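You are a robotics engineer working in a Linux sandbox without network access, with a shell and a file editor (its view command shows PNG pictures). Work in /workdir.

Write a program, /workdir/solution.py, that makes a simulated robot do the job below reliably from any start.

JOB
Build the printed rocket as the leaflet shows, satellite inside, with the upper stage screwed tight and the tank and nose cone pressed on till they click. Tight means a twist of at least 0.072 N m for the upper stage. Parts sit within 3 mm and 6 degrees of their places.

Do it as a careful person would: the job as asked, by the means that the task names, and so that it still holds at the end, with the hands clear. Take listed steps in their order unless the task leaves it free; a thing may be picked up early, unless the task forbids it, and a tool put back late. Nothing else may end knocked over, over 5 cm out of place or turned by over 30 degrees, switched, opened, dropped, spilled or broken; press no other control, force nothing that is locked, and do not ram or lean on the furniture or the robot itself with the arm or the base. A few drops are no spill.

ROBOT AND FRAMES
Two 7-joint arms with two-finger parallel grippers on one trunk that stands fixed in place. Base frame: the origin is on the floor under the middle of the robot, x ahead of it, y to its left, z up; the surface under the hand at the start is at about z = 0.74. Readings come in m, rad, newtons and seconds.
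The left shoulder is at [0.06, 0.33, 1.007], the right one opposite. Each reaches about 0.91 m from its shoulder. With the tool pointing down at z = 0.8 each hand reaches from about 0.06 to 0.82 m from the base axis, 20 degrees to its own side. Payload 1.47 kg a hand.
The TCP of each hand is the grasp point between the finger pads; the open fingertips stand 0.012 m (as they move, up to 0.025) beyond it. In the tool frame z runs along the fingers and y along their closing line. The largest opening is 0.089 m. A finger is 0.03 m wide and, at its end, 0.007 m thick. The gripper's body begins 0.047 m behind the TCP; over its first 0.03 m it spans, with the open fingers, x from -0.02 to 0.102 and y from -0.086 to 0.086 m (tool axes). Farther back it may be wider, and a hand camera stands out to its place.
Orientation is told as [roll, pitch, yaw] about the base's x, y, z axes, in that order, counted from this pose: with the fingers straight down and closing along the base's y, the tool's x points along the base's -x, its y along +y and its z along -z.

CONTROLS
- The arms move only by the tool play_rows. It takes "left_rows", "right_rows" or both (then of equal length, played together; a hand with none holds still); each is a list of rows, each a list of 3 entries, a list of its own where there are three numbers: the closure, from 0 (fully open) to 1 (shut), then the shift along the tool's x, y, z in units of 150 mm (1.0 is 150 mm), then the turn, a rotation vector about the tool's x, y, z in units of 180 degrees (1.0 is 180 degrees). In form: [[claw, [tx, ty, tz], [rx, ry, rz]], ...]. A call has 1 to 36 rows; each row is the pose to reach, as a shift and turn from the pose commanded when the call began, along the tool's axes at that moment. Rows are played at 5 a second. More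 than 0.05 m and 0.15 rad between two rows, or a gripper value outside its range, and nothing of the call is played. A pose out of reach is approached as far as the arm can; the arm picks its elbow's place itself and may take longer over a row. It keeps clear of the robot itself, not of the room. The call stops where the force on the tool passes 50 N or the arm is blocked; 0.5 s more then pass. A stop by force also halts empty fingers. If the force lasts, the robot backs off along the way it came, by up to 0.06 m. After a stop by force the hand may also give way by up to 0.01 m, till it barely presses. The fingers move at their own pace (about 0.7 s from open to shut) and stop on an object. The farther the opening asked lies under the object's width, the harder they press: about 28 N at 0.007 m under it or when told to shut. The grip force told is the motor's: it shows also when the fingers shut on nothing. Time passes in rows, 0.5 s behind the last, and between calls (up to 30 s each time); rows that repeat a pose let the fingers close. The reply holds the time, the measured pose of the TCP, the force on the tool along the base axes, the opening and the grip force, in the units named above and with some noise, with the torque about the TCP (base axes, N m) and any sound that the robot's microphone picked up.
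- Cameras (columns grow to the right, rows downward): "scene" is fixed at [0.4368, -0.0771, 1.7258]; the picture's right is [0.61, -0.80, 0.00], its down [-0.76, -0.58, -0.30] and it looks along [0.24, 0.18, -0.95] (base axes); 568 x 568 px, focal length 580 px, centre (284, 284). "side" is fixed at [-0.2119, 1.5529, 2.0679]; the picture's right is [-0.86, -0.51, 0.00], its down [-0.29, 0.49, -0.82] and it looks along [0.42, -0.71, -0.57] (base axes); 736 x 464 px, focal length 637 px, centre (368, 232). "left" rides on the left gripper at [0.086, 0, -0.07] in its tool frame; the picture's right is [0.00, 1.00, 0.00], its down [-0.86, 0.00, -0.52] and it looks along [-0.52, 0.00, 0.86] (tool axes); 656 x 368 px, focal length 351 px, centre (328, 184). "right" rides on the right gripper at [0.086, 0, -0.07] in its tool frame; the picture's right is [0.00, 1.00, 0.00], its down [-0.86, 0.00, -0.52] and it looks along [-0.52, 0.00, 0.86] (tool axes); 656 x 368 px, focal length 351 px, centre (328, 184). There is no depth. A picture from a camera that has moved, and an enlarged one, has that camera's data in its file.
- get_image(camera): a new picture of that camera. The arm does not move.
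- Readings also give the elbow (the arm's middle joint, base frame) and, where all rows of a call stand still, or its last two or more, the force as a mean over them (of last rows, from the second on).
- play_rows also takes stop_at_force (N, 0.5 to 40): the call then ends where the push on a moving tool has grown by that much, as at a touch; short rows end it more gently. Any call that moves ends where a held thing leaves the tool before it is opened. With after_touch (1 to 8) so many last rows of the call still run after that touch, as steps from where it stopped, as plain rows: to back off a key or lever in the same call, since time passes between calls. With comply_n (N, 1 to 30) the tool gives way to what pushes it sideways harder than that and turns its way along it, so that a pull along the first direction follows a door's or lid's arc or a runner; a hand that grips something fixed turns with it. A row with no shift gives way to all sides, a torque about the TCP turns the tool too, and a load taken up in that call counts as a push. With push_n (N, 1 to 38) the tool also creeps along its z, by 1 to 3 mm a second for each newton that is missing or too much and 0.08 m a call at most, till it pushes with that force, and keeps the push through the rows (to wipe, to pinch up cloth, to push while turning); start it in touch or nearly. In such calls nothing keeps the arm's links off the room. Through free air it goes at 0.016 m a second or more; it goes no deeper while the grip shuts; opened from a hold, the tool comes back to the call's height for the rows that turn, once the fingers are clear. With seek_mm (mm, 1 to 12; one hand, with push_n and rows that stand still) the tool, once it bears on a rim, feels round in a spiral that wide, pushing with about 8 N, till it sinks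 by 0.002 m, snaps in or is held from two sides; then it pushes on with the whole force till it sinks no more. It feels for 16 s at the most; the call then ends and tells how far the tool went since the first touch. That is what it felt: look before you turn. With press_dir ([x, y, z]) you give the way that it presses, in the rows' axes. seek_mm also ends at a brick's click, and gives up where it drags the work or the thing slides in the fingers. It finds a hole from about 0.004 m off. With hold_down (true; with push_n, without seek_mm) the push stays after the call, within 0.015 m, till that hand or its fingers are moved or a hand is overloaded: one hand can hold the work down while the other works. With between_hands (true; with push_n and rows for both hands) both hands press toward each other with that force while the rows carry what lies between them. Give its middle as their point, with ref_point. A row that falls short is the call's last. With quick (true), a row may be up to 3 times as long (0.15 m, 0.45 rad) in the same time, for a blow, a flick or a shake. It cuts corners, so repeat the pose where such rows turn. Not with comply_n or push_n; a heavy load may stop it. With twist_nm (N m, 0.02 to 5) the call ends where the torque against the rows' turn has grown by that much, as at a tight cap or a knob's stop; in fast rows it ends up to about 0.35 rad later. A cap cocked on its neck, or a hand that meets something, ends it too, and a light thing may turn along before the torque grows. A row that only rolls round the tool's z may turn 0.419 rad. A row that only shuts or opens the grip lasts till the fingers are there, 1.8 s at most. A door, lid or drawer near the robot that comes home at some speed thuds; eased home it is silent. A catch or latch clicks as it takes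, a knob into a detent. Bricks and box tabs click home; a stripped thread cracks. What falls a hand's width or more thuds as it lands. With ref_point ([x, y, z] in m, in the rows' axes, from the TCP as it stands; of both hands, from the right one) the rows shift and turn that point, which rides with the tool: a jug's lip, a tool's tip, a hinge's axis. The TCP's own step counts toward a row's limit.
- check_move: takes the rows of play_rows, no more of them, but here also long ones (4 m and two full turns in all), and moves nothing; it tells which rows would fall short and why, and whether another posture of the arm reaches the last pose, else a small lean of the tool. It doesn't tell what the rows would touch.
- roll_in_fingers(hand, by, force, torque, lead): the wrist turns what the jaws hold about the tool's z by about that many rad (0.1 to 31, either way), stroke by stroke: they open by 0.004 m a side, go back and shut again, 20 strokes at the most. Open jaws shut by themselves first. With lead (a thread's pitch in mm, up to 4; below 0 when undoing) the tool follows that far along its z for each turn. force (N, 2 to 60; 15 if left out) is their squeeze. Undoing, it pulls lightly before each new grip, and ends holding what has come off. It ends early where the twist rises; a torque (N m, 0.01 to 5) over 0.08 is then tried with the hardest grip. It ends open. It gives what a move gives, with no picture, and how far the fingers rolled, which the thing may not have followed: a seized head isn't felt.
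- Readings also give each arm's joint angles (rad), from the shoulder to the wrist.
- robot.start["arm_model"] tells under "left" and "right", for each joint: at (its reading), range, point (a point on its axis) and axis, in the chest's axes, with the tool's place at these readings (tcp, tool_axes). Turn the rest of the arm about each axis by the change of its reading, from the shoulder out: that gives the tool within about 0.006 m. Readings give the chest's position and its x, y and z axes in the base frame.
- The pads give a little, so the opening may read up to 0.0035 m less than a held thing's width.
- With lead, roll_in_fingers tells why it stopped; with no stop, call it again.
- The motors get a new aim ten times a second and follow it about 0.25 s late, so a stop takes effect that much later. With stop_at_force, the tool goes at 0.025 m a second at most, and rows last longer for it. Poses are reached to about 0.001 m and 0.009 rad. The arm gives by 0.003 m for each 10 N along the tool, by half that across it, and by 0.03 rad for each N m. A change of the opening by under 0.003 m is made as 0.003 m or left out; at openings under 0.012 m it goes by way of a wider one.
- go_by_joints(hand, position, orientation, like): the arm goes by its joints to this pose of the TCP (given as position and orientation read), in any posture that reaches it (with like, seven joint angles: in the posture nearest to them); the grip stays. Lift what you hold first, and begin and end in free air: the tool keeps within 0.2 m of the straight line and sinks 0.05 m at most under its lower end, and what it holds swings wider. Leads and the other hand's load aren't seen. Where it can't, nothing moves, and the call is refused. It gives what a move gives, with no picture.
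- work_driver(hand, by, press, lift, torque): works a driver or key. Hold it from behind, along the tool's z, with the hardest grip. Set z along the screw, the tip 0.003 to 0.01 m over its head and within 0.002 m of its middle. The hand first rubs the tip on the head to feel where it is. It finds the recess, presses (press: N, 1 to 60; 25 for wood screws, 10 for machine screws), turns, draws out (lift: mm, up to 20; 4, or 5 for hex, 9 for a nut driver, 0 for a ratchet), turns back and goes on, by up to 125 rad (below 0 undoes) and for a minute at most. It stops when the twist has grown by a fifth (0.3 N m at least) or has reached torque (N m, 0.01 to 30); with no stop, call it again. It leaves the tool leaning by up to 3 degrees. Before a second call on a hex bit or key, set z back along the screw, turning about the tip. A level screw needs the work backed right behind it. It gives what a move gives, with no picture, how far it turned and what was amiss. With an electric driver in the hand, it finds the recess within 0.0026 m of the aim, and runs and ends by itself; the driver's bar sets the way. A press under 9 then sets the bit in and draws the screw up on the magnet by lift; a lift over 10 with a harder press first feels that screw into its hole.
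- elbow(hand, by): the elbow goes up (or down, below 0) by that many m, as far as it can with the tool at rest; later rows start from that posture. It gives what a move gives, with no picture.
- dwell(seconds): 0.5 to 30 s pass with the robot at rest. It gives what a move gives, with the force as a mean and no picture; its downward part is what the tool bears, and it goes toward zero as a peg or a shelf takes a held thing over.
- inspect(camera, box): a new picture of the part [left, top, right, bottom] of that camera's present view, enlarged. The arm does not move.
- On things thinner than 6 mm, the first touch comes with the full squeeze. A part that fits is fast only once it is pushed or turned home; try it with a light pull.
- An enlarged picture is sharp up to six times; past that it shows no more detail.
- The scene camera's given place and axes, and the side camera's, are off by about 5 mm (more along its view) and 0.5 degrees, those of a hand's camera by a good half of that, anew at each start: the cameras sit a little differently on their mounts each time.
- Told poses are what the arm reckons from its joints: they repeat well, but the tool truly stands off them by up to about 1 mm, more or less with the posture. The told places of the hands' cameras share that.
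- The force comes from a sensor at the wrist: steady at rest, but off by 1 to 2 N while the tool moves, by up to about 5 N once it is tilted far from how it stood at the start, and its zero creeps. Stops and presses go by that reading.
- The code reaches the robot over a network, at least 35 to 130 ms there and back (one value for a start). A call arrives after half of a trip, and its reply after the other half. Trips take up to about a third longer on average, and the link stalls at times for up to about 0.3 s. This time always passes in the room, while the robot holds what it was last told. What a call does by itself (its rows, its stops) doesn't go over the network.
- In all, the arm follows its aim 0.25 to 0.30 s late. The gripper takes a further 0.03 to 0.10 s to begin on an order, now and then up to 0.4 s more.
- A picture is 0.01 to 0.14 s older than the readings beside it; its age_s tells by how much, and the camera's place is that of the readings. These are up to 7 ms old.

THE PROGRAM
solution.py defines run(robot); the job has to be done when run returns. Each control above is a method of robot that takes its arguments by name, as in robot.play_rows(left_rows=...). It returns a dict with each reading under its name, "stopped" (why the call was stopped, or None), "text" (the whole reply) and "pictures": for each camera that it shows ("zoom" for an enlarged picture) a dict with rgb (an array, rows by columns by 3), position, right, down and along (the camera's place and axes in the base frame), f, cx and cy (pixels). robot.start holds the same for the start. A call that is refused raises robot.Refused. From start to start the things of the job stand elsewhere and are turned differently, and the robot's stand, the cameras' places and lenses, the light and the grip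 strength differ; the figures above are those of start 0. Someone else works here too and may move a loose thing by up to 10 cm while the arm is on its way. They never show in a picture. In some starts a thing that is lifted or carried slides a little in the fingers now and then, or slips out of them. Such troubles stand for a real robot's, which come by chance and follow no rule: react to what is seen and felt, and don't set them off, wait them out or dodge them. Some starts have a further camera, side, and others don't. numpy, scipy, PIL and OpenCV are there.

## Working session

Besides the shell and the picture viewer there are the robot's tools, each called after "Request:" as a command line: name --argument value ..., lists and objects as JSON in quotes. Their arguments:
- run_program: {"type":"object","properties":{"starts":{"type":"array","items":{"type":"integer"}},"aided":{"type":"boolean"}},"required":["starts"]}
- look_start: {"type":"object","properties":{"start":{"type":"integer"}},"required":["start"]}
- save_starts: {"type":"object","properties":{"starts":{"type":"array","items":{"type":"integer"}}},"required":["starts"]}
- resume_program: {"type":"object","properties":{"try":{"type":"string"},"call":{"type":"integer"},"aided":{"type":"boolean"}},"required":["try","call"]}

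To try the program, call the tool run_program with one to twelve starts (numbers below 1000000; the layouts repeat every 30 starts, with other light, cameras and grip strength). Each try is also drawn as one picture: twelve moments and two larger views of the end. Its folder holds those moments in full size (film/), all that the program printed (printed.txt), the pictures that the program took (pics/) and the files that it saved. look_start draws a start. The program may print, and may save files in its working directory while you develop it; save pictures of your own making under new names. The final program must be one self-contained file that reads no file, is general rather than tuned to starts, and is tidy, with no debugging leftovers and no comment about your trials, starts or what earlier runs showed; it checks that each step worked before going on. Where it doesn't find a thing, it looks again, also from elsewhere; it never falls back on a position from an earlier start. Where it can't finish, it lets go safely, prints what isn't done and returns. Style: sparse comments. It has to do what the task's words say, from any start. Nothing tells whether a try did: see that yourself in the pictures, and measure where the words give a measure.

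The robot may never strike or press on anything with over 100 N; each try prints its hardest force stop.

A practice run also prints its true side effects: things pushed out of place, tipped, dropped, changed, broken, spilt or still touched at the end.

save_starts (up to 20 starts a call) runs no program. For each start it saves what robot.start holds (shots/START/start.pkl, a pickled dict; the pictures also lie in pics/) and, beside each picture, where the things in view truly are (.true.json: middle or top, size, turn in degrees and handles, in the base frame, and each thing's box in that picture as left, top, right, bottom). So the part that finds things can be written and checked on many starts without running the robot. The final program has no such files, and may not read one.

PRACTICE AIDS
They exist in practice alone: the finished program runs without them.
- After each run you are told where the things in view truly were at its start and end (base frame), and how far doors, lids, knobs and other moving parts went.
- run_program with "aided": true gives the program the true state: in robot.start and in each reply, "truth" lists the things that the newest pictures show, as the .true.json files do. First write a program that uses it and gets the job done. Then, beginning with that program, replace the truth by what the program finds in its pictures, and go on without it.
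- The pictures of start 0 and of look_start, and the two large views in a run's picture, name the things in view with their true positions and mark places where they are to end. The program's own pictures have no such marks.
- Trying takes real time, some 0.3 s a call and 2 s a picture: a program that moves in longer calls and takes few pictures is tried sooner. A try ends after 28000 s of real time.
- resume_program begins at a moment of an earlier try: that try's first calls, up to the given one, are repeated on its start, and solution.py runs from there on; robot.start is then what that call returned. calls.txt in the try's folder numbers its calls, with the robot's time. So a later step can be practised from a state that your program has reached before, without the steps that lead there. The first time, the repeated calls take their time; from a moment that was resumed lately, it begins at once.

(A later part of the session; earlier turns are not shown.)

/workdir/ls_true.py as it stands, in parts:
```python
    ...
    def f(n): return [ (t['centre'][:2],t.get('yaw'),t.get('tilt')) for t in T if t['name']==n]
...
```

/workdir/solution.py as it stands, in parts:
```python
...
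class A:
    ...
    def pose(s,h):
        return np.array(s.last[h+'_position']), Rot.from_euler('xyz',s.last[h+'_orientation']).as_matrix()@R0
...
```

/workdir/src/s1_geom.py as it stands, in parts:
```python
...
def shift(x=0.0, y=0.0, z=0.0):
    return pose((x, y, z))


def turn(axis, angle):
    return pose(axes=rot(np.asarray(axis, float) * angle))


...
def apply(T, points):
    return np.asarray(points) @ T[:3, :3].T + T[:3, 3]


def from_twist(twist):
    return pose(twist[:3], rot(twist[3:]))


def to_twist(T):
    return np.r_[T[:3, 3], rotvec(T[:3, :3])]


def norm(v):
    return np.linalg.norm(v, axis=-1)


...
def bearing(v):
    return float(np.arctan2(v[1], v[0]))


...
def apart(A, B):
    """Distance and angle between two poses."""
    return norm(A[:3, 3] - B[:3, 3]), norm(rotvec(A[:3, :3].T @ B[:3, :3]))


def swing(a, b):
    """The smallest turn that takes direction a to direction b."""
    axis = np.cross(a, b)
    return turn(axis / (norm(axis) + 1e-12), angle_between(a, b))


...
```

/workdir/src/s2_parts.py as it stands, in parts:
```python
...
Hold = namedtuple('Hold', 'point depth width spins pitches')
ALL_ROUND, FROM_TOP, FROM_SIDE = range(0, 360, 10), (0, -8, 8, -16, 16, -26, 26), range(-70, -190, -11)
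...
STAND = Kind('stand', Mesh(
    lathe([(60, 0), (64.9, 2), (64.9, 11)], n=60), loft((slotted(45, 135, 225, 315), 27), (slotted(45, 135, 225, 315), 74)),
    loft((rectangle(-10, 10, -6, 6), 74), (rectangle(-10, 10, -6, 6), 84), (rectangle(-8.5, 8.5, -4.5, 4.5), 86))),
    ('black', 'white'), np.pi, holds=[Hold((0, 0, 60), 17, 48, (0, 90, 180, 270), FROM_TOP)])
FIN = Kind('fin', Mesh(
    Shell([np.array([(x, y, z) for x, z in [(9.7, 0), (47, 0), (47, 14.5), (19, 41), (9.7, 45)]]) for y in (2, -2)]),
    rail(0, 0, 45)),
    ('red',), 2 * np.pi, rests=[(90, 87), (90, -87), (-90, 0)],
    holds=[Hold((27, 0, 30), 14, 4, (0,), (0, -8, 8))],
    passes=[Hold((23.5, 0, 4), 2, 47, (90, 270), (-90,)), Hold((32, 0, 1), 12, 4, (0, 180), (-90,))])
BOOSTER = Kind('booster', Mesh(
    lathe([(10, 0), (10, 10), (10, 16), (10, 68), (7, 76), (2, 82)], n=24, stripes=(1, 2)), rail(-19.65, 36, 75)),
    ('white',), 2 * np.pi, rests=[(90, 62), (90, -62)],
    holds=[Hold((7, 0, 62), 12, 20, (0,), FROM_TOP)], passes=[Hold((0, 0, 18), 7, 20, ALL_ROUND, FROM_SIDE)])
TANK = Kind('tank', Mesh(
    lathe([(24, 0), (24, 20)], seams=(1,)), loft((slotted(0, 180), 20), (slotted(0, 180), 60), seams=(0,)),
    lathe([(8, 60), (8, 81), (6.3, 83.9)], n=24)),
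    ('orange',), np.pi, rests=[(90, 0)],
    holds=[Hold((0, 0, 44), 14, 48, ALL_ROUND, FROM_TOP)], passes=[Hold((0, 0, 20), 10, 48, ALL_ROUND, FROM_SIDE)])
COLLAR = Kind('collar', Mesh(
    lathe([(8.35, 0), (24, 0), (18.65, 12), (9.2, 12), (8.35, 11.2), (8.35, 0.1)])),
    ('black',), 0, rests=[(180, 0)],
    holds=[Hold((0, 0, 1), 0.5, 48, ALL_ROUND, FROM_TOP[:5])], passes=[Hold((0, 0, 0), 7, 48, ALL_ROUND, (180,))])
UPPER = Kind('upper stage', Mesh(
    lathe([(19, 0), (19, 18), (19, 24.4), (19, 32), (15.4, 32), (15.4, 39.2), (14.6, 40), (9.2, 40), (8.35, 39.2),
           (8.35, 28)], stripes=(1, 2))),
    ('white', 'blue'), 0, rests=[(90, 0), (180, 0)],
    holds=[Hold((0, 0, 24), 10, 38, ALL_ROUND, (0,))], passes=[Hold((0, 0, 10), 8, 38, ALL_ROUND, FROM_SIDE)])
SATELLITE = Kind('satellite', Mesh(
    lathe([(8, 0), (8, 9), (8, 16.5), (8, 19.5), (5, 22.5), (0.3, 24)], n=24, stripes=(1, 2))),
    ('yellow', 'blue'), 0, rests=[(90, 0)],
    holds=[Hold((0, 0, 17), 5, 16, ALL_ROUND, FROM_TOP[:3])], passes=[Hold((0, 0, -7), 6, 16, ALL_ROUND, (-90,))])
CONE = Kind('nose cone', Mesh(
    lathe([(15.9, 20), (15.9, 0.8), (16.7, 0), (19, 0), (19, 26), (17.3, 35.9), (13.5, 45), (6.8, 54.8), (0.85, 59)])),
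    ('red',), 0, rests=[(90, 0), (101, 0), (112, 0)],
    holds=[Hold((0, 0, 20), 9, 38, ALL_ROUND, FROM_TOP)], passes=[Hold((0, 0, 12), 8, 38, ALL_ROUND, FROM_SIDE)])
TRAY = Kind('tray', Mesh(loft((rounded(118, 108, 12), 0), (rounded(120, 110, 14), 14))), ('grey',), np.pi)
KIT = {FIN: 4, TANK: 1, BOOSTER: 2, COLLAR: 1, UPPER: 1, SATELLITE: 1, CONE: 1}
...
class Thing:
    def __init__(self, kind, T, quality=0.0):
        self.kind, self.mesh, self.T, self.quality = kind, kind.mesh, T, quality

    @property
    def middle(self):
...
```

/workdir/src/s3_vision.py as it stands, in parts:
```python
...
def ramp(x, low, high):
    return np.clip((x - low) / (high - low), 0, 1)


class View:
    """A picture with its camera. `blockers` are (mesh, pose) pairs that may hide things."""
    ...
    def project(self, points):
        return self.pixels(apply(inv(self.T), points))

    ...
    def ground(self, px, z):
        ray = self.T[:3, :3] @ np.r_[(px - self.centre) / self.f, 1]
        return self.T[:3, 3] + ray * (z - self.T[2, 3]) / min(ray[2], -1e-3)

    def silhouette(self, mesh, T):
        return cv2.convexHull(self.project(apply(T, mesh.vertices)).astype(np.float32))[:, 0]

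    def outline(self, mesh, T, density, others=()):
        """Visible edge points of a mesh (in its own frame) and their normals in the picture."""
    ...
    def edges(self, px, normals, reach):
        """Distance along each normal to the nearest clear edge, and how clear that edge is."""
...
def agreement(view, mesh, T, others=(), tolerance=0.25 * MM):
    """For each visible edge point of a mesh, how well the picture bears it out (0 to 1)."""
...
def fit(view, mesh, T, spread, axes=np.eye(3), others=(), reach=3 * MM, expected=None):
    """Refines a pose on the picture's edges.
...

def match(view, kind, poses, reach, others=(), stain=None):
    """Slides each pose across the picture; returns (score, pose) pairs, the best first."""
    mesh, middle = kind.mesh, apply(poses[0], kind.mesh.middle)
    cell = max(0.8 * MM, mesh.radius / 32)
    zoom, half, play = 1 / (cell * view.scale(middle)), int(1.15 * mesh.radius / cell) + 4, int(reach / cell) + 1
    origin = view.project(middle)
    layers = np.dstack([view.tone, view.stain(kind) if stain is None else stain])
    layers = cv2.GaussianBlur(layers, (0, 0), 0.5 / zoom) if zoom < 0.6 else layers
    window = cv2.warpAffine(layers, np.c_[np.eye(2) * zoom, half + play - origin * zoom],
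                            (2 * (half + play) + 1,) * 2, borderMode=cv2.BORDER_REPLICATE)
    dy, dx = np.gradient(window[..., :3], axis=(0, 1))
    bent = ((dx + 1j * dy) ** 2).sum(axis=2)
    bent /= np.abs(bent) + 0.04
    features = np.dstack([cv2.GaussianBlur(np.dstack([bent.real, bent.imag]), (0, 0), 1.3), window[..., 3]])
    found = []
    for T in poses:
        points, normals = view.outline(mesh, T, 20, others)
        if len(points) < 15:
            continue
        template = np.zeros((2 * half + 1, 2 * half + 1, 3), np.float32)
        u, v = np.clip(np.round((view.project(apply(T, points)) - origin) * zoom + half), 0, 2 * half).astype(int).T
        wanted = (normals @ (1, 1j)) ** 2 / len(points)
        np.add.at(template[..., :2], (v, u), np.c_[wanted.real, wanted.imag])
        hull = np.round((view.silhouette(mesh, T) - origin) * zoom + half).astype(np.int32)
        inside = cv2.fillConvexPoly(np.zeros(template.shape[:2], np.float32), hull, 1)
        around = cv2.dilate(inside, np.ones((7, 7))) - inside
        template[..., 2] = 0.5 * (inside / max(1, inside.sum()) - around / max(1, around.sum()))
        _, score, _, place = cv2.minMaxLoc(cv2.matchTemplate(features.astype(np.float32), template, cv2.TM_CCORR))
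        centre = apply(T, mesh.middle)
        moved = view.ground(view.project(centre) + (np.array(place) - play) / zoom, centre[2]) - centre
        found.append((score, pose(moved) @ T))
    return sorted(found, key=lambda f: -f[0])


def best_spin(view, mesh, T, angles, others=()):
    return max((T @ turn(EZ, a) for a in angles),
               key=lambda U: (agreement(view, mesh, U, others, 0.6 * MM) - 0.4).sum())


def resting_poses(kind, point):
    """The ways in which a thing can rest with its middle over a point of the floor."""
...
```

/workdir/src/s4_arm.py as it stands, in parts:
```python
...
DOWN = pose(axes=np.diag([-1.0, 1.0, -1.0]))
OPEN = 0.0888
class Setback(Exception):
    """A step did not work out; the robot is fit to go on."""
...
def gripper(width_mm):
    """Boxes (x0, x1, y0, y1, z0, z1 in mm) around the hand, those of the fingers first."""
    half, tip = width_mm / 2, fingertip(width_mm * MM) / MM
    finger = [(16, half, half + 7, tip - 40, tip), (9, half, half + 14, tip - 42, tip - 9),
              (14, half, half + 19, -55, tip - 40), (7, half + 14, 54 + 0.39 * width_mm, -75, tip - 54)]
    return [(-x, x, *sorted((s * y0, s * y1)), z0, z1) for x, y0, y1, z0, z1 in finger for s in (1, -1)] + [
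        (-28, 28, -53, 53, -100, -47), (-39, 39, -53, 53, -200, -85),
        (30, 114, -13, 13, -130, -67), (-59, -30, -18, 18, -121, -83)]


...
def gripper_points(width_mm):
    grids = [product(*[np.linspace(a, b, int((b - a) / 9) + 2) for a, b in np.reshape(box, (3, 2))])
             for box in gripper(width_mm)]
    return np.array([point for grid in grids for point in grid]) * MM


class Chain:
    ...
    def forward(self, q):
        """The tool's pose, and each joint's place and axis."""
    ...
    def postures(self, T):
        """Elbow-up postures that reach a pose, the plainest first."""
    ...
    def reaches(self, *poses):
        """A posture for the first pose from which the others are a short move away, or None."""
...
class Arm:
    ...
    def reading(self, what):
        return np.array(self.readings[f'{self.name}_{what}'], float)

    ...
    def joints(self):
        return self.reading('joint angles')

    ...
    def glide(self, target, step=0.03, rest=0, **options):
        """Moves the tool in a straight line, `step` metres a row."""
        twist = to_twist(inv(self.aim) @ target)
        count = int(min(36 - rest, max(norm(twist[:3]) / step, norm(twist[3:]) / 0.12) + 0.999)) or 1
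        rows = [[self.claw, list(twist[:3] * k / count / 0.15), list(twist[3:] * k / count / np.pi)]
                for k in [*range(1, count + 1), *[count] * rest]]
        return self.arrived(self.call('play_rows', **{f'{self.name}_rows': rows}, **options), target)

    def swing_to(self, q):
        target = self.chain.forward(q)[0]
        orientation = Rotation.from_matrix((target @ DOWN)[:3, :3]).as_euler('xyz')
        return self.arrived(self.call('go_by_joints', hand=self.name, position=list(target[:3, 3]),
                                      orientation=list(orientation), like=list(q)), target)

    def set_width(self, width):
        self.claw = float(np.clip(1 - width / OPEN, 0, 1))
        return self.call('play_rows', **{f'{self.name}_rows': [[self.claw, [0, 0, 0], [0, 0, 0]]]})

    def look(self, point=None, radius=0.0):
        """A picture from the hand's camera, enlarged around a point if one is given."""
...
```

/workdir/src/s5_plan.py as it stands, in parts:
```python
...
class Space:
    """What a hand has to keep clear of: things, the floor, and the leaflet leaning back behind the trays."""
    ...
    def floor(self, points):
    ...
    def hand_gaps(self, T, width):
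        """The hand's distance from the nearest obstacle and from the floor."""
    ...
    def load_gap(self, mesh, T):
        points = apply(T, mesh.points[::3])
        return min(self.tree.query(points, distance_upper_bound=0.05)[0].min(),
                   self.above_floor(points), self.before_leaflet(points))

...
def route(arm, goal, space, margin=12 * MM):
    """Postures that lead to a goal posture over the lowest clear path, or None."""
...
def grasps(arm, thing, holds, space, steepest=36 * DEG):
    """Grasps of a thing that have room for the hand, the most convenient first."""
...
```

```bash
cd /workdir && python3 - <<'EOF'
p='src/s4_arm.py'; s=open(p).read()
s=s.replace("(14, half, half + 19, -55, tip - 40), (7, half + 14, 54 + 0.39 * width_mm, -75, tip - 54)]","(14, half, half + 19, -55, tip - 40), (7, half, half + 32, -75, tip - 49),\n              (7, half, 54 + 0.39 * width_mm, -75, tip - 60)]")
open(p,'w').write(s)
p='src/s2_parts.py'; s=open(p).read()
s=s.replace("holds=[Hold((27, 0, 30), 14, 4, (0,), (0, -8, 8))]","holds=[Hold((27, 0, 36), 10, 4, (0,), (0, -8, 8))]")
s=s.replace('''    def __init__(self, kind, T, quality=0.0):
        self.kind, self.mesh, self.T, self.quality = kind, kind.mesh, T, quality
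''','''    def __init__(self, kind, T, quality=0.0):
        self.kind, self.mesh, self.T, self.quality = kind, kind.mesh, T, quality
        self.rough = False
''')
s+='''

# One step of the leaflet: the part, its places on the stand, the part that takes it, and the
# heights above its place (mm) at which it is clear of everything and at which it enters.
Step = namedtuple('Step', 'kind seats onto clear entry')


def seats(angles, radius, height):
    return [turn(EZ, a * DEG) @ shift(radius * MM, 0, height * MM) for a in angles]


STEPS = [
    *[Step(FIN, seats([a], 15.35, 28), STAND, 46, 46) for a in (45, 135, 225, 315)],
    Step(TANK, seats((0, 180), 0, 74), STAND, 12, 12),
    *[Step(BOOSTER, seats([a], 35, 58), TANK, 40, 40) for a in (0, 180)],
    Step(COLLAR, seats(ALL_ROUND, 0, 134), TANK, 24, 24),
    Step(UPPER, seats(ALL_ROUND, 0, 146), TANK, 12, 12),
    Step(SATELLITE, seats(ALL_ROUND, 0, 174), UPPER, 12, 12),
    Step(CONE, seats(ALL_ROUND, 0, 178), UPPER, 20, 8)]
'''
open(p,'w').write(s)
p='src/s3_vision.py'; s=open(p).read()
i=s.index('def match(')
s=s[:i]+'''def match(view, kind, poses, reach, others=(), stain=None):
    """Slides each pose across the picture; returns (score, pose) pairs, the best first."""
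    mesh, middle = kind.mesh, apply(poses[0], kind.mesh.middle)
    cell = max(0.7 * MM, mesh.radius / 32)
    zoom, half, play = 1 / (cell * view.scale(middle)), int(1.3 * mesh.radius / cell) + 4, int(reach / cell) + 1
    origin = view.project(middle)
    layers = np.dstack([view.tone, view.stain(kind) if stain is None else stain])
    layers = cv2.GaussianBlur(layers, (0, 0), 0.5 / zoom) if zoom < 0.6 else layers
    window = cv2.warpAffine(layers, np.c_[np.eye(2) * zoom, half + play - origin * zoom],
                            (2 * (half + play) + 1,) * 2, borderMode=cv2.BORDER_REPLICATE)
    dy, dx = np.gradient(window[..., :3], axis=(0, 1))
    bent = ((dx + 1j * dy) ** 2).sum(axis=2)
    bent /= np.abs(bent) + 0.04
    features = np.dstack([cv2.GaussianBlur(np.dstack([bent.real, bent.imag]), (0, 0), 1.3), window[..., 3]])
    found = []
    for T in poses:
        points, normals = view.outline(mesh, T, 20, others)
        if len(points) < 15:
            continue
        template = np.zeros((2 * half + 1, 2 * half + 1, 3), np.float32)
        u, v = np.clip(np.round((view.project(apply(T, points)) - origin) * zoom + half), 0, 2 * half).astype(int).T
        wanted = (normals @ (1, 1j)) ** 2 / len(points)
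        np.add.at(template[..., :2], (v, u), np.c_[wanted.real, wanted.imag])
        hull = np.round((view.silhouette(mesh, T) - origin) * zoom + half).astype(np.int32)
        inside = cv2.fillConvexPoly(np.zeros(template.shape[:2], np.float32), hull, 1)
        around = cv2.dilate(inside, np.ones((7, 7))) - inside
        template[..., 2] = 0.5 * (inside / max(1, inside.sum()) - around / max(1, around.sum()))
        _, score, _, place = cv2.minMaxLoc(cv2.matchTemplate(features.astype(np.float32), template, cv2.TM_CCORR))
        centre = apply(T, mesh.middle)
        moved = view.ground(view.project(centre) + (np.array(place) - play) / zoom, centre[2]) - centre
        found.append((score, pose(moved) @ T))
    return sorted(found, key=lambda f: -f[0])


def best_spin(view, mesh, T, others=()):
    return max((T @ turn(EZ, a) for a in np.arange(-90, 90, 4) * DEG),
               key=lambda U: (agreement(view, mesh, U, others, 0.6 * MM) - 0.4).sum())


def resting_poses(kind, rest, point):
    """A thing's poses in one way of resting, with its middle over a point of the floor."""
    yaws = [0] if abs(rest[2, 2]) > 0.99 else np.arange(0, 360, 12)
    yaws = {TRAY: np.arange(0, 180, 4), FIN: np.arange(0, 360, 10), BOOSTER: np.arange(0, 360, 12)}.get(kind, yaws)
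    lowest, middle = apply(rest, kind.mesh.vertices)[:, 2].min(), apply(rest, kind.mesh.middle)
    return [pose(point) @ turn(EZ, yaw * DEG) @ pose(-np.r_[middle[:2], lowest]) @ rest for yaw in yaws]


def settle(view, kind, T, others=(), level=2.0, spin=True):
    """Fits a resting thing from a close guess; `level` tells how well its height is known (mm)."""
    tilt = 0.2 * level if abs(T[2, 2]) > 0.995 else 4
    spread = (10, 10, level, tilt, tilt, 15)
    T = fit(view, kind.mesh, T, spread, others=others, reach=max(2.5 * MM, kind.mesh.radius / 20))
    if spin and kind in (STAND, TANK):
        T = fit(view, kind.mesh, best_spin(view, kind.mesh, T, others), spread, others=others, reach=1.5 * MM)
    return Thing(kind, T, agreement(view, kind.mesh, T, others).mean())


def identify(view, kind, point, others, stain):
    """The likeliest pose of a thing near a point of the floor, with its score."""
    guesses = [guess for rest in kind.rests for guess in
               match(view, kind, resting_poses(kind, rest, point), 0.8 * kind.mesh.radius, others, stain)[:2]]
    top = max([score for score, _ in guesses], default=0)
    rated = []
    for score, T in guesses:
        if score > max(0.45, top - 0.15):
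            thing = settle(view, kind, T, others)
            score = max([s for s, _ in match(view, kind, [thing.T], 0, others, stain)], default=0)
            rated.append(((score + thing.quality) / 2 + 0.02 * (thing.tilt < 0.1), thing))
    return max(rated, key=lambda pair: pair[0], default=(0, None))


def detect(view, counts, area, floor, known=()):
    """Finds up to so many things of each kind within an area (x0, x1, y0, y1) of the table."""
    rays = np.dstack([*np.meshgrid(*[(np.arange(n) - c) / view.f for n, c in zip(view.size, view.centre)]),
                      np.ones(view.size[::-1])]) @ view.T[:3, :3].T
    x, y, _ = (view.T[:3, 3] + rays * (TABLE + 0.02 - view.T[2, 3]) / np.minimum(rays[..., 2:], -1e-3)).transpose(2, 0, 1)
    free = ((x > area[0]) & (x < area[1]) & (y > area[2]) & (y < area[3])).astype(np.float32)
    others, found = [(thing.mesh, thing.T) for thing in known], []

    def blank(image, mesh, T):
        cv2.fillConvexPoly(image, np.round(view.silhouette(mesh, T)).astype(np.int32), 0)

    for mesh, T in others:
        blank(free, mesh, T)
    scale = view.scale(view.ground(view.centre, TABLE))
    for kind, count in counts.items():
        stain, radius, rated = view.stain(kind), kind.mesh.radius * scale, []
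        left = stain * free
        for _ in range(count + 5 if count else 0):
            _, strength, _, px = cv2.minMaxLoc(cv2.blur(left, (int(0.4 * radius) + 1,) * 2))
            if strength < 0.2 or sum(score > 0.8 for score, _ in rated) == count:
                break
            cv2.circle(left, px, int(0.7 * radius), 0, -1)
            point = view.ground(np.array(px), TABLE + kind.mesh.middle[2])
            score, thing = identify(view, kind, np.r_[point[:2], floor(point)], others, stain)
            if score > 0.62 and all(norm(thing.middle - t.middle) > 0.6 * kind.mesh.radius for _, t in rated):
                blank(left, thing.mesh, thing.T)
                rated.append((score, thing))
        for _, thing in sorted(rated, key=lambda pair: -pair[0])[:count]:
            found.append(thing)
            if kind is not TRAY:
                others.append((thing.mesh, thing.T))
                blank(free, thing.mesh, thing.T)
    return found


def mount_error(views, sightings):
    """A hand camera's offset on its mount, from poses of the stand as seen from several sides."""
    points = STAND.mesh.vertices[::25]
    first = sightings[0]

    def residuals(x):
        stand = pose((first[0, 3] + x[6], first[1, 3] + x[7], TABLE)) @ turn(EZ, bearing(first[:3, 0]) + x[8])
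        misses = [apply(view.T @ from_twist(x[:6]) @ inv(view.T) @ T @ turn(EZ, np.pi * (T[:3, 0] @ first[:3, 0] < 0)), points)
                  - apply(stand, points) for view, T in zip(views, sightings)]
        return np.r_[np.ravel(misses) / MM, x[:3] / (4 * MM), x[3:6] / (0.4 * DEG)]

    return from_twist(least_squares(residuals, np.zeros(9), x_scale=MM).x[:6])
'''
open(p,'w').write(s)
EOF
cat > src/s6_job.py <<'EOF'
# ---------------------------------------------------------------- the job

SEARCH_ORDER = (TANK, CONE, FIN, SATELLITE, UPPER, BOOSTER, COLLAR)


class Job:
    def __init__(self, robot):
        readings = dict(robot.start)
        self.arms = [Arm(robot, readings, name) for name in ('left', 'right')]
        self.trays, self.loose, self.stand, self.mounted = [], [], None, []
        self.back = 0.9
        self.scene_correction = np.eye(4)

    # ------------------------------------------------------------ what is where

    @property
    def rocket(self):
        return [self.stand, *[Thing(kind, self.stand.T @ seat) for kind, seat in self.mounted]] if self.stand else []

    @property
    def area(self):
        return 0.2, self.back + 0.01, -0.55, 0.55

    def other(self, arm):
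        return self.arms[arm is self.arms[0]]

    def space(self, arm=None, without=None):
        things = [t for t in self.trays + self.loose + self.rocket if t is not without]
        if arm is None or self.other(arm).parked:
            return Space(things, self.back)
        other = self.other(arm)
        return Space(things, self.back, [apply(other.T, gripper_points(round(other.width / MM)))])

    def around(self, thing):
        """The things that may hide a thing from a camera."""
        near = self.loose + self.rocket + [arm.held for arm in self.arms if arm.load]
        return [(t.mesh, t.T) for t in near if 1e-6 < norm(t.middle - thing.middle) < 0.2]

    def absorb(self, view, rough=False):
        """Brings the list of loose parts up to date with a picture."""
        counts = {kind: KIT[kind] - sum(k is kind for k, _ in self.mounted) - sum(a.load is kind for a in self.arms)
                  for kind in SEARCH_ORDER}
        found = detect(view, counts, self.area, Space(self.trays, self.back).floor, self.rocket)
        for thing in found:
            thing.rough = rough
        old = [t for t in self.loose if all(norm(t.middle - new.middle) > 0.025 for new in found)]
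        self.loose = [t for kind, count in counts.items() for t in [t for t in found + old if t.kind is kind][:count]]
        return found

    def survey(self):
        """Finds everything roughly in the scene camera, with the arms out of its way."""
        for arm in self.arms:
            self.park(arm)
        view = View(self.arms[0].call('get_image', camera='scene')['pictures']['scene'])
        view.T = self.scene_correction @ view.T
        found = detect(view, {TRAY: 2, STAND: 1}, self.area, lambda point: TABLE)
        for thing in found:
            thing.rough = True
            if thing.kind is STAND and (self.stand is None or norm(thing.middle - self.stand.middle) > 0.02):
                self.stand = thing
        self.trays = [t for t in found if t.kind is TRAY] or self.trays
        if self.trays and not self.mounted:
            self.back = max(apply(t.T, t.mesh.vertices)[:, 0].max() for t in found)
        self.absorb(view, rough=True)

    def view_from_above(self, arm, point, distance, avoid=()):
        """Brings a hand's camera over a point, from a side other than those to avoid; returns its picture."""
        space, options = self.space(arm), []
        for yaw, pitch in product(range(0, 360, 30), (16, 0)):
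            T = turn(EZ, yaw * DEG) @ DOWN @ turn(EY, pitch * DEG)
            camera = T @ arm.mount
            T[:3, 3] = point - distance * camera[:3, 2] - camera[:3, 3]
            q = next(arm.chain.postures(T), None)
            if q is not None and all(apart(T, U)[1] > 1.0 for U in avoid):
                options.append((np.abs(q - arm.joints).max() + 3 * abs(q[2]) - pitch / 16, q))
        for _, q in sorted(options, key=lambda option: option[0]):
            if space.gap(arm, q, arm.width) > 0.03:
                self.travel(arm, q)
                return arm.look()
        raise Setback('found no place to look from')

    def nearer_arm(self, point):
        return self.arms[int(point[1] < 0)]

    def examine(self, arm, point, avoid=()):
        """Measures the parts and the tray around a point with a hand's camera."""
        self.park(self.other(arm))
        tray = next((t for t in self.trays if t.rough and norm((t.middle - point)[:2]) < 0.16), None)
        view = self.view_from_above(arm, np.r_[(tray.middle if tray else point)[:2], TABLE + 0.02], 0.29, avoid)
        if tray:
            seen = self.refind(view, tray, 0.02)
            tray.T, tray.rough = seen.T if seen else tray.T, False
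        return self.absorb(view)

    def refind(self, view, thing, reach, level=2.0):
        """The thing as a picture shows it near its known pose, or None."""
        others = self.around(thing)
        for score, T in match(view, thing.kind, [thing.T], reach, others):
            seen = settle(view, thing.kind, T, others, level, spin=thing.rough)
            if seen.quality > 0.5 and score > 0.4:
                return seen
        return None

    def find(self, kind):
        """A loose part of this kind, as measured by a hand's camera."""
        def known():
            return sorted((t for t in self.loose if t.kind is kind), key=lambda t: (t.rough, t.tilt > 0.5, t.middle[0]))

        if not known():
            self.survey()
        places = [t.middle for t in known()] + [t.middle for t in self.trays]
        places += [np.array([x, y, TABLE]) for x, y in product((0.38, 0.6), (0.3, 0.1, -0.1, -0.3))]
        for place in places:
            arm, tried = self.nearer_arm(place), []
            for _ in range(2):
                if known() and not known()[0].rough:
                    return known()[0]
                self.examine(arm, place, tried)
                tried.append(arm.T)
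        raise Setback(f'found no {kind.name}')

    # ------------------------------------------------------------ moving about

    def travel(self, arm, goal, without=None):
        path = route(arm, goal, self.space(arm, without))
        if path is None:
            raise Setback('found no clear way')
        for q in path:
            if np.abs(q - arm.joints).max() < 0.3 and abs(q[2] - arm.joints[2]) < 0.1:
                reply = arm.glide(arm.chain.forward(q)[0])
            else:
                reply = arm.swing_to(q)
            self.check(arm, reply)
            if reply['stopped']:
                raise Setback(f'stopped on the way: {reply["stopped"]}')

    def check(self, arm, reply):
        """Notices a load that has left the fingers."""
        if arm.load and arm.width < arm.grip_width - min(3 * MM, 0.6 * arm.grip_width):
            kind, arm.load = arm.load, None
            raise Setback(f'the {kind.name} slipped out of the fingers')
        return reply

    def park(self, arm):
        if not arm.parked:
            side = arm.chain.side
            self.travel(arm, next(arm.chain.postures(shift(0.33, 0.55 * side, 1.02) @ turn(EZ, -1.2 * side) @ DOWN)))
            arm.parked = True

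    # ------------------------------------------------------------ taking hold

    def plan_grasp(self, arms, thing, holds, steepest=36 * DEG):
        """An arm, a grasp, and the posture from which the hand comes in."""
        for arm in arms:
            space, whole = self.space(arm, thing), self.space(arm)
            for grasp in grasps(arm, thing, holds, space, steepest)[:40]:
                T = thing.T @ grasp.G
                back = next((b for b in np.arange(0.04, 0.11, 0.01) if min(
                    *whole.hand_gaps(T @ shift(z=-b), grasp.opening),
                    Space([thing], 9).hand_gaps(T @ shift(z=-b), 0.0)[0]) > 12 * MM), None)
                q = None if back is None else arm.chain.reaches(T @ shift(z=-back), T, shift(z=0.025) @ T)
                if q is not None and whole.gap(arm, q, grasp.opening) > 8 * MM:
                    return arm, grasp, q
        raise Setback(f'found no way to take the {thing.kind.name}')

    def pick(self, thing, holds):
        """Grips a thing that rests on the table or in a tray and lifts it clear; returns the arm."""
        arm = self.nearer_arm(thing.middle)
        arms, looked = [arm, self.other(arm)], False
        for _ in range(5):
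            arm, grasp, q = self.plan_grasp(arms, thing, holds)
            distance, angle = apart(arm.chain.forward(q)[0], arm.T)
            if looked and distance < 12 * MM and angle < 12 * DEG:
                break
            arms = [arm, self.other(arm)]
            self.park(self.other(arm))
            arm.set_width(grasp.opening)
            self.travel(arm, q)
            seen = self.refind(arm.look(thing.middle, thing.mesh.radius + 12 * MM), thing, 10 * MM)
            if seen is None:
                self.lose(thing)
                raise Setback(f'the {thing.kind.name} is no longer where it was')
            thing.T, looked = seen.T, True
        else:
            raise Setback(f'the {thing.kind.name} keeps moving')
        self.grip(arm, thing, grasp)
        self.lose(thing)
        space = self.space(arm)
        lift = next((h for h in np.arange(0.02, 0.09, 0.01) if space.load_gap(thing.mesh, shift(z=h) @ thing.T) > 12 * MM), 0.09)
        self.check(arm, arm.glide(shift(z=lift) @ arm.aim, step=0.012))
        return arm

    def lose(self, thing):
        self.loose = [t for t in self.loose if t is not thing]
        self.stand = None if thing is self.stand else self.stand

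    def grip(self, arm, thing, grasp):
        """Comes in from the hovering pose, feeling for anything in the way, and shuts the fingers."""
        target = thing.T @ grasp.G
        if abs(arm.width - grasp.opening) > 2 * MM:
            arm.set_width(grasp.opening)
        hover = target @ shift(z=apply(inv(target), arm.T[:3, 3])[2])
        if apart(hover, arm.T)[0] > 2 * MM or apart(hover, arm.T)[1] > 2 * DEG:
            arm.glide(hover)
        reply = arm.glide(target @ shift(z=-6 * MM * grasp.low), step=5 * MM, stop_at_force=5)
        if grasp.low and not reply['stopped']:
            arm.glide(target @ shift(z=4 * MM), step=1 * MM, stop_at_force=3)
        if apply(inv(target), arm.T[:3, 3])[2] > -3 * MM:
            arm.set_width(0)
            if abs(arm.width - grasp.hold.width * MM) < min(4.5 * MM, 0.7 * grasp.hold.width * MM):
                off_centre = apply(inv(arm.T) @ thing.T, np.array(grasp.hold.point) * MM)[1]
                arm.load, arm.grip_width = thing.kind, arm.width
                arm.grasp = inv(thing.T) @ arm.T @ shift(y=off_centre)
                return
            arm.set_width(grasp.opening)
        arm.glide(hover)
        thing.rough = True
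        raise Setback(f'missed the {thing.kind.name}')

    def release(self, arm, back=0.05):
        arm.set_width(arm.grip_width + 12 * MM)
        arm.load = None
        arm.glide(arm.aim @ shift(z=-back))

    def measure_load(self, arm, view):
        """Finds how the load sits in the fingers."""
        held = arm.held
        others = self.around(held)
        T = fit(view, held.mesh, held.T, (3, 0.4, 3, 1, 5, 3), arm.T[:3, :3], others)
        if not held.kind.period:
            T = pose(T[:3, 3]) @ swing(held.T[:3, 2], T[:3, 2]) @ pose(axes=held.T[:3, :3])
        arm.grasp = inv(T) @ arm.T
        return agreement(view, held.mesh, T, others).mean()

    def carry(self, arm, places, height):
        """Takes the load to so high above the most convenient of several places; returns that place."""
        space, options = self.space(arm), []
        for place in places:
            T = place @ arm.grasp
            gap = min(space.hand_gaps(T, arm.grip_width + 12 * MM))
            q = arm.chain.reaches(shift(z=height) @ T, T) if gap > 0 else None
            if q is not None:
                options.append((np.abs(q - arm.joints).max() + 3 * abs(q[2]) + 3 * ramp(abs(q[6]), 2.2, 3)
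                                + 20 * MM / (gap + MM), len(options), q, place))
        if not options:
            raise Setback(f'cannot reach the place of the {arm.load.name}')
        *_, q, place = min(options)
        self.travel(arm, q)
        return place

    # ------------------------------------------------------------ the stand

    def locate_stand(self, arm=None):
        if self.stand is None:
            self.survey()
        if self.stand is None:
            raise Setback('found no stand')
        arm = arm or self.nearer_arm(self.stand.middle)
        self.park(self.other(arm))
        view = self.view_from_above(arm, self.stand.middle, 0.22)
        seen = self.refind(view, self.stand, 0.03, level=3)
        if seen is None:
            self.stand = None
            raise Setback('the stand is no longer where it was')
        moved = pose((seen.middle - self.stand.middle) * (1, 1, 0))
        if self.stand.rough and not self.mounted:
            self.scene_correction = moved @ self.scene_correction
            self.back += moved[0, 3]
            for thing in self.trays + self.loose:
                thing.T = moved @ thing.T if thing.rough else thing.T
        self.stand = seen

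    def draw_stand_near(self):
        """Sets the stand where both hands reach it from above, turned so that the wrist can face every slot."""
        self.locate_stand()
        spot = np.array([0.39, 0.0, TABLE])
        yaw = bearing(spot - self.arms[0].chain.shoulder) + np.pi / 2
        arm = self.pick(self.stand, STAND.holds)
        place = self.carry(arm, [pose(spot) @ turn(EZ, yaw + a) for a in (0, np.pi)], 0.02)
        self.check(arm, arm.glide(shift(z=-4 * MM) @ place @ arm.grasp, step=3 * MM, stop_at_force=8))
        self.stand = Thing(STAND, place)
        self.release(arm)
        return arm

    def calibrate(self, arm):
        """Finds where the hand's camera really sits, by looking at the stand from three sides."""
        self.park(self.other(arm))
        arm.correction, views, sightings = np.eye(4), [], []
        top = self.stand.T[:3, 3] + EZ * 0.135
        outward = bearing(top - arm.chain.shoulder) + np.pi
        yaws = sorted((outward + a for a in (-1.75, 0, 1.75)),
                      key=lambda a: -np.sign(arm.joints[6]) * next(arm.chain.postures(pose(top) @ turn(EZ, a) @ DOWN))[6])
        if arm.width < 0.07:
            arm.set_width(OPEN)
        for yaw in yaws:
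            self.travel(arm, next(arm.chain.postures(pose(top) @ turn(EZ, yaw) @ DOWN)))
            views.append(arm.look())
            seen = self.refind(views[-1], self.stand, 0.015, level=5)
            if seen is None:
                self.stand = None
                raise Setback('the stand is no longer where it was')
            sightings.append(seen.T)
        arm.correction, arm.calibrated = mount_error(views, sightings), True
        self.stand = Thing(STAND, views[-1].T @ arm.correction @ inv(views[-1].T) @ sightings[-1])
EOF
cat > build.py <<'EOF'
import glob,sys
parts=[open(f).read().strip('\n') for f in sorted(glob.glob('/workdir/src/s*.py'))]
for t in sys.argv[1:]: parts.append(open(f'/workdir/dev/{t}.py').read())
open('/workdir/solution.py','w').write('\n\n\n'.join(parts)+'\n')
EOF
cat > dev/tail.py <<'EOF'
# ---- debug tail
import pickle, time, functools, os
from PIL import Image
np.set_printoptions(precision=2, suppress=True, linewidth=220)
_D = dict(n=0, t=0.0, v=0, view=None, job=None)
def show(T):
    return f"{np.round(T[:3,3]*1e3,1)}{np.round(Rotation.from_matrix(T[:3,:3]).as_euler('ZYZ' if abs(T[2,2])<.97 else 'xyz',degrees=True),1)}"
def log(*a): print(f"[{_D['n']} {_D['t']:.0f}s]", *a, flush=True)
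def overlay(view, items, others=()):
    im = np.ascontiguousarray((255*np.clip((view.rgb-4)/255*1.2,0,1)**.7).astype('uint8'))
    for it in items:
        mesh, T = it[:2]
        pts, n = view.outline(mesh, T, 35, others)
        if not len(pts): continue
        px = view.project(apply(T, pts)); slack = max(.7, .25*MM*view.scale(apply(T, mesh.middle)))
        off, clear = view.edges(px, n, slack)
        for p, o, c in zip(px, off, clear):
            cv2.circle(im, tuple(np.round(p*16).astype(int)), 7, (0,255,0) if abs(o)<slack and c>.2 else (255,0,255), -1, cv2.LINE_AA, 4)
        if len(it) > 2: cv2.putText(im, it[2], tuple(px.mean(0).astype(int)), 0, .4, (0,255,255))
    return im
def note(view, items, others=()):
    if not hasattr(view, 'items'): view.items = []
    view.items += items
    Image.fromarray(overlay(view, view.items, others)).save(f'o{view.id:03d}.png')
_call = Arm.call
def call(self, control, **k):
    _D['n'] += 1
    r = _call(self, control, **k)
    _D['t'] = r.get('time', _D['t'])
    extra = [l for l in r['text'].split('\n') if l.strip() and not l.startswith(('time', 'left_', 'right_', 'chest')) and 'joints allow' not in l]
    if control not in ('get_image', 'inspect'):
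        o = {a: b for a, b in k.items() if 'rows' not in a and a not in ('position', 'orientation', 'like', 'hand')}
        line = f"    {_D['n']} {_D['t']:.1f} {self.name[0]} {control[:4]} {o or ''} {show(self.T @ DOWN)} w{self.width*1e3:.1f} F{self.reading('ft_force')} q{self.joints} {r['stopped'] or ''} {extra or ''}"
        open('trace.txt', 'a').write(line + '\n')
        if extra or r['stopped']: log('   ', control, r['stopped'], str(extra)[:400])
    return r
Arm.call = call
_vinit = View.__init__
def vinit(self, picture, *a, **k):
    _vinit(self, picture, *a, **k)
    self.id = _D['n']
    j = _D['job']
    if j: pickle.dump(dict(picture=dict(picture), args=a[:1], arms=[(x.T, x.width, x.load and x.load.name, x.grasp) for x in j.arms], things=[(t.kind.name, t.T) for t in j.trays + j.loose + j.rocket]), open(f'v{self.id:03d}.pkl', 'wb'))
View.__init__ = vinit
_jinit = Job.__init__
def jinit(self, robot):
    _jinit(self, robot); _D['job'] = self
Job.__init__ = jinit
_identify, _detect = identify, detect
def identify(view, kind, *a):
    r = _identify(view, kind, *a); _D.setdefault('sc', []).append(f'{kind.name[:3]}{r[0]:.2f}'); return r
def detect(view, *a):
    t = time.process_time(); _D['sc'] = []; r = _detect(view, *a)
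    log('detect', f'{time.process_time()-t:.1f}s', *_D['sc'])
    for x in r: open('trace.txt', 'a').write(f'      {x.kind.name} {x.quality:.2f} {np.round(x.middle*1e3,1)} {show(x.T)}\n')
    note(view, [(x.mesh, x.T, x.kind.name[:3]) for x in r]); return r
Job.detect = detect
_refind = Job.refind
def refind(self, view, thing, *a, **k):
    r = _refind(self, view, thing, *a, **k)
    log('refind', thing.kind.name, r and f'{r.quality:.2f} moved {(r.middle-thing.middle)*1e3} {apart(r.T,thing.T)[1]/DEG:.1f} {show(r.T)}')
    note(view, [(thing.mesh, (r or thing).T)], self.around(thing)); return r
Job.refind = refind
_ml = Job.measure_load
def measure_load(self, arm, view, *a, **k):
    G = arm.grasp; r = _ml(self, arm, view, *a, **k); d = to_twist(inv(arm.grasp) @ G)
    log('load', arm.load.name, r, 'slid', (apply(inv(arm.grasp), arm.load.mesh.middle) - apply(inv(G), arm.load.mesh.middle))*1e3, d[3:]/DEG)
    note(view, [(arm.held.mesh, arm.held.T)], self.around(arm.held)); return r
Job.measure_load = measure_load
_me = mount_error
def mount_error(*a):
    r = _me(*a); t = to_twist(r); log('mount', t[:3]*1e3, t[3:]/DEG, *[show(v.T @ r @ inv(v.T) @ T) for v, T in zip(*a)]); return r
EOF
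cat > dev/x1.py <<'EOF'
def run(robot):
    j = Job(robot)
    j.survey()
    arm = j.draw_stand_near()
    j.calibrate(arm); j.calibrate(j.other(arm))
    for t in list(j.trays):
        j.examine(j.nearer_arm(t.middle), t.middle)
    for t in j.trays + j.loose: log(t.kind.name, t.rough, round(t.quality, 2), np.round(t.middle * 1e3, 1), show(t.T))
EOF
python3 build.py tail x1 && python3 -c "import solution" && cd dev && python3 t_plan.py 0 3 23
```

```text
0 sta:0/69/0.0 fin:0/42/0.0 fin:0/42/0.0 fin:8/2/0.0 fin:8/2/0.0 tan:0/31/0.0 boo:0/35/0.6 boo:0/43/0.6 col:0/17/0.0 upp:0/32/0.0 sat:0/11/0.0 nosL:9/4/0.0 4.4
3 sta:8/49/0.0 fin:0/47/0.0 fin:0/47/0.0 fin:NONE(0) fin:NONE(0) tan:0/31/0.0 boo:0/35/-1.1 boo:0/39/0.6 col:0/17/0.0 upp:0/16/0.0 sat:0/11/0.0 nos:0/23/0.0 4.9
23 sta:0/151/0.0 fin:0/47/0.0 fin:0/47/0.0 fin:NONE(0) fin:NONE(0) tanL:2/15/0.0 boo:16/28/-0.6 boo:16/28/0.6 col:0/33/0.0 upp:0/23/0.0 sat:0/24/0.0 nosL:3/107/0.0 2.5
```

Request:
run_program --starts '[0,1,23]'

```text
start 0: the program crashed; ended at 58 s after 26 calls; force stops 0; side effects: none; picture: runs/010_start0/film.png
truly, at the start (base frame, m): rocket stand middle [0.598, 0.063, 0.783], turned 34.0 degrees; rocket fin middle [0.613, 0.316, 0.766], turned -90.0 degrees; rocket fin middle [0.697, 0.316, 0.766], turned -90.0 degrees; rocket fin middle [0.613, 0.226, 0.766], turned -90.0 degrees; rocket fin middle [0.697, 0.226, 0.766], turned -90.0 degrees; rocket booster middle [0.75, 0.32, 0.785], turned 0.0 degrees; rocket booster middle [0.75, 0.23, 0.785], turned 0.0 degrees; rocket collar middle [0.748, -0.209, 0.75], turned -86.0 degrees; model satellite middle [0.596, -0.172, 0.756], turned -86.0 degrees; fuel tank middle [0.738, -0.114, 0.786], turned -81.0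 degrees; upper stage middle [0.64, -0.13, 0.764], turned 147.0 degrees; nose cone middle [0.621, -0.255, 0.763], turned 95.0 degrees; rocket section tray middle [0.679, -0.166, 0.747], turned -86.0 degrees; fin tray middle [0.675, 0.275, 0.748], turned -90.0 degrees
truly, at the end (base frame, m): rocket stand middle [0.388, -0.004, 0.783], turned 45.0 degrees; rocket fin middle [0.613, 0.316, 0.766], turned -90.0 degrees; rocket fin middle [0.697, 0.316, 0.766], turned -90.0 degrees; rocket fin middle [0.613, 0.226, 0.766], turned -90.0 degrees; rocket fin middle [0.697, 0.226, 0.766], turned -90.0 degrees; rocket booster middle [0.75, 0.32, 0.785], turned 0.0 degrees; rocket booster middle [0.75, 0.23, 0.785], turned 0.0 degrees; rocket collar middle [0.748, -0.209, 0.75], turned -86.0 degrees; model satellite middle [0.596, -0.172, 0.756], turned -86.0 degrees; fuel tank middle [0.738, -0.114, 0.786], turned -81.0 degrees; upper stage middle [0.64, -0.13, 0.764], turned 147.0 degrees; nose cone middle [0.621, -0.255, 0.763], turned 95.0 degrees; rocket section tray middle [0.679, -0.166, 0.747], turned -86.0 degrees; fin tray middle [0.675, 0.275, 0.748], turned -90.0 degrees
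[3 10s] detect 1.2s tra0.97 tra0.90 sta0.00 sta0.00 sta0.00 sta0.00 sta0.87
[3 10s] detect 9.4s tan0.88 nos0.93 fin0.72 fin0.72 fin0.76 fin0.76 sat0.88 upp0.42 upp0.42 upp0.43 upp0.22 upp0.00 upp0.00 boo0.58 boo0.00 boo0.00 boo0.00 boo0.00 boo0.56 boo0.00 col1.08
[5 24s] refind stand 0.88 moved [ 5.76 -7.32  1.66] 0.8 [600.7  62.6 739.9][-0.3  0.1 34.1]
[8 27s] refind stand 0.51 moved [0.75 2.49 0.48] 1.4 [602.5  65.5 740.4][-0.7 -1.3 34.4]
[14 39s]     play_rows stopped in row 9 (left hand): the force on the tool changed by as much as was asked; the commanded pose now lies on the row's line, as far along as the tool got ["stopped in row 9 (left hand): the force on the tool changed by as much as was asked; the commanded pose now lies on the row's line, as far along as the tool got"]
[19 44s] refind stand 0.81 moved [-1.25 -1.01 -1.18] 0.4 [388.9  -1.1 738.8][-0.3 -0.1 44.8]
[21 48s] refind stand 0.52 moved [-0.02 -6.56  0.44] 1.5 [390.6  -7.4 740.4][-1.4  0.2 44.6]
[23 51s] refind stand 0.84 moved [-5.42 -4.86 -0.67] 0.4 [384.5  -4.7 739.3][ 0.3 -0.1 44.8]
[23 51s] mount [0.26 1.91 1.24] [-0.36 -0.13 -0.1 ] [386.7  -3.9 739.3][-0.2  0.3 44.8] [388.3  -4.7 740.9][-1.   0.  44.7] [387.6  -2.9 739.8][ 0.  -0.5 44.8]
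[26 58s] refind stand None
Traceback (most recent call last):
  File "solution.py", line 1226, in run
    j.calibrate(arm); j.calibrate(j.other(arm))
                      ~~~~~~~~~~~^^^^^^^^^^^^^^
  File "solution.py", line 1141, in calibrate
    raise Setback('the stand is no longer where it was')
<run_path>.Setback: the stand is no longer where it was

start 1: the program crashed; ended at 58 s after 21 calls; force stops 0; side effects: none; picture: runs/010_start1/film.png
truly, at the start (base frame, m): rocket stand middle [0.655, -0.097, 0.783], turned -131.0 degrees; rocket fin middle [0.563, 0.167, 0.766], turned -90.0 degrees; rocket fin middle [0.647, 0.167, 0.766], turned -90.0 degrees; rocket fin middle [0.563, 0.077, 0.766], turned -90.0 degrees; rocket fin middle [0.647, 0.077, 0.766], turned -90.0 degrees; rocket booster middle [0.7, 0.17, 0.785], turned 0.0 degrees; rocket booster middle [0.7, 0.08, 0.785], turned 0.0 degrees; rocket collar middle [0.691, -0.363, 0.75], turned -90.0 degrees; model satellite middle [0.541, -0.315, 0.756], turned -90.0 degrees; fuel tank middle [0.672, -0.291, 0.768], turned 19.0 degrees; upper stage middle [0.586, -0.319, 0.764], turned 1.0 degrees; nose cone middle [0.634, -0.389, 0.762], turned 6.0 degrees; fin tray middle [0.625, 0.125, 0.748], turned -90.0 degrees; rocket section tray middle [0.625, -0.315, 0.747], turned -90.0 degrees
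truly, at the end (base frame, m): rocket stand middle [0.386, 0.004, 0.783], turned -135.0 degrees; rocket fin middle [0.563, 0.167, 0.766], turned -90.0 degrees; rocket fin middle [0.647, 0.167, 0.766], turned -90.0 degrees; rocket fin middle [0.563, 0.077, 0.766], turned -90.0 degrees; rocket fin middle [0.647, 0.077, 0.766], turned -90.0 degrees; rocket booster middle [0.7, 0.17, 0.785], turned 0.0 degrees; rocket booster middle [0.7, 0.08, 0.785], turned 0.0 degrees; rocket collar middle [0.691, -0.363, 0.75], turned -90.0 degrees; model satellite middle [0.541, -0.315, 0.756], turned -90.0 degrees; fuel tank middle [0.672, -0.291, 0.768], turned 19.0 degrees; upper stage middle [0.586, -0.319, 0.764], turned 1.0 degrees; nose cone middle [0.634, -0.389, 0.762], turned 6.0 degrees; fin tray middle [0.625, 0.125, 0.748], turned -90.0 degrees; rocket section tray middle [0.625, -0.315, 0.747], turned -90.0 degrees
[3 10s] detect 0.9s tra0.93 tra0.96 sta0.00 sta0.00 sta0.00 sta0.00 sta0.00 sta0.00
[3 10s] detect 11.4s tan0.91 nos1.02 fin0.73 fin0.73 fin0.75 fin0.82 sat0.87 upp0.00 upp0.47 upp0.44 upp0.52 upp0.00 upp0.00 boo0.00 boo0.00 boo0.00 boo0.00 boo0.00 boo0.00 boo0.00 col0.94
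[4 10s] detect 0.9s tra0.98 tra0.97 sta0.00 sta0.90
[4 10s] detect 8.8s tan0.99 nos1.02 fin0.72 fin0.71 fin0.75 fin0.83 sat0.86 upp0.00 upp0.46 upp0.00 upp0.00 upp0.00 upp0.00 boo0.00 boo0.00 boo0.00 boo0.00 boo0.00 boo0.00 boo0.00 col0.94
[6 36s] refind stand 0.87 moved [  8.61 -18.98   1.73] 1.0 [ 657.3 -100.9  745.1][-0.4  0.3 48.2]
[9 39s] refind stand 0.57 moved [-0.94 -1.96 -0.37] 0.5 [ 656.5 -103.2  744.7][-0.9  0.5 48.3]
[16 53s]     play_rows stopped in row 8 (right hand): the force on the tool changed by as much as was asked; the commanded pose now lies on the row's line, as far along as the tool got ["stopped in row 8 (right hand): the force on the tool changed by as much as was asked; the commanded pose now lies on the row's line, as far along as the tool got"]
[21 58s] refind stand None
Traceback (most recent call last):
  File "solution.py", line 1226, in run
    j.calibrate(arm); j.calibrate(j.other(arm))
    ~~~~~~~~~~~^^^^^
  File "solution.py", line 1141, in calibrate
    raise Setback('the stand is no longer where it was')
<run_path>.Setback: the stand is no longer where it was

start 23: the program crashed; ended at 41 s after 20 calls; force stops 0; side effects: none; picture: runs/010_start23/film.png
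truly, at the start (base frame, m): rocket stand middle [0.638, 0.055, 0.783], turned -14.0 degrees; rocket fin middle [0.663, 0.317, 0.766], turned -90.0 degrees; rocket fin middle [0.747, 0.317, 0.766], turned -90.0 degrees; rocket fin middle [0.663, 0.227, 0.766], turned -90.0 degrees; rocket fin middle [0.747, 0.227, 0.766], turned -90.0 degrees; rocket booster middle [0.8, 0.32, 0.785], turned 0.0 degrees; rocket booster middle [0.8, 0.23, 0.785], turned 0.0 degrees; rocket collar middle [0.754, -0.216, 0.75], turned 111.0 degrees; model satellite middle [0.625, -0.169, 0.756], turned -90.0 degrees; fuel tank middle [0.755, -0.14, 0.768], turned -7.0 degrees; upper stage middle [0.689, -0.116, 0.764], turned -90.0 degrees; nose cone middle [0.673, -0.211, 0.762], turned -112.0 degrees
truly, at the end (base frame, m): rocket stand middle [0.392, 0.002, 0.783], turned 45.0 degrees; rocket fin middle [0.663, 0.317, 0.766], turned -90.0 degrees; rocket fin middle [0.747, 0.317, 0.766], turned -90.0 degrees; rocket fin middle [0.663, 0.227, 0.766], turned -90.0 degrees; rocket fin middle [0.747, 0.227, 0.766], turned -90.0 degrees; rocket booster middle [0.8, 0.32, 0.785], turned 0.0 degrees; rocket booster middle [0.8, 0.23, 0.785], turned 0.0 degrees; rocket collar middle [0.754, -0.216, 0.75], turned 111.0 degrees; model satellite middle [0.625, -0.169, 0.756], turned -90.0 degrees; fuel tank middle [0.755, -0.14, 0.768], turned -7.0 degrees; upper stage middle [0.689, -0.116, 0.764], turned -90.0 degrees; nose cone middle [0.673, -0.211, 0.762], turned -112.0 degrees; rocket section tray middle [0.709, -0.168, 0.747], turned -90.0 degrees
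[3 4s] detect 0.9s tra0.93 tra0.88 sta0.92
[3 4s] detect 10.4s tan0.99 nos0.98 fin0.72 fin0.72 fin0.71 fin0.71 sat0.87 upp0.52 upp0.53 upp0.88 boo0.49 boo0.00 boo0.00 boo0.47 boo0.00 boo0.00 boo0.00 col1.15
[5 18s] refind stand 0.84 moved [-8.1   4.23 -4.69] 0.6 [636.3  56.  734.2][ -0.1  -0.1 -14.6]
[8 22s] refind stand 0.87 moved [-1.08  1.55  0.62] 0.2 [635.1  57.6 734.8][ -0.1  -0.  -14.4]
[13 33s]     play_rows stopped in row 9 (left hand): the force on the tool changed by as much as was asked; the commanded pose now lies on the row's line, as far along as the tool got ["stopped in row 9 (left hand): the force on the tool changed by as much as was asked; the commanded pose now lies on the row's line, as far along as the tool got"]
[18 38s] refind stand 0.56 moved [ 1.1   1.35 -2.78] 1.8 [391.9   2.3 737.2][ 0.1 -1.6 44.3]
[20 41s] refind stand None
Traceback (most recent call last):
  File "solution.py", line 1226, in run
    j.calibrate(arm); j.calibrate(j.other(arm))
    ~~~~~~~~~~~^^^^^
  File "solution.py", line 1141, in calibrate
    raise Setback('the stand is no longer where it was')
<run_path>.Setback: the stand is no longer where it was
```

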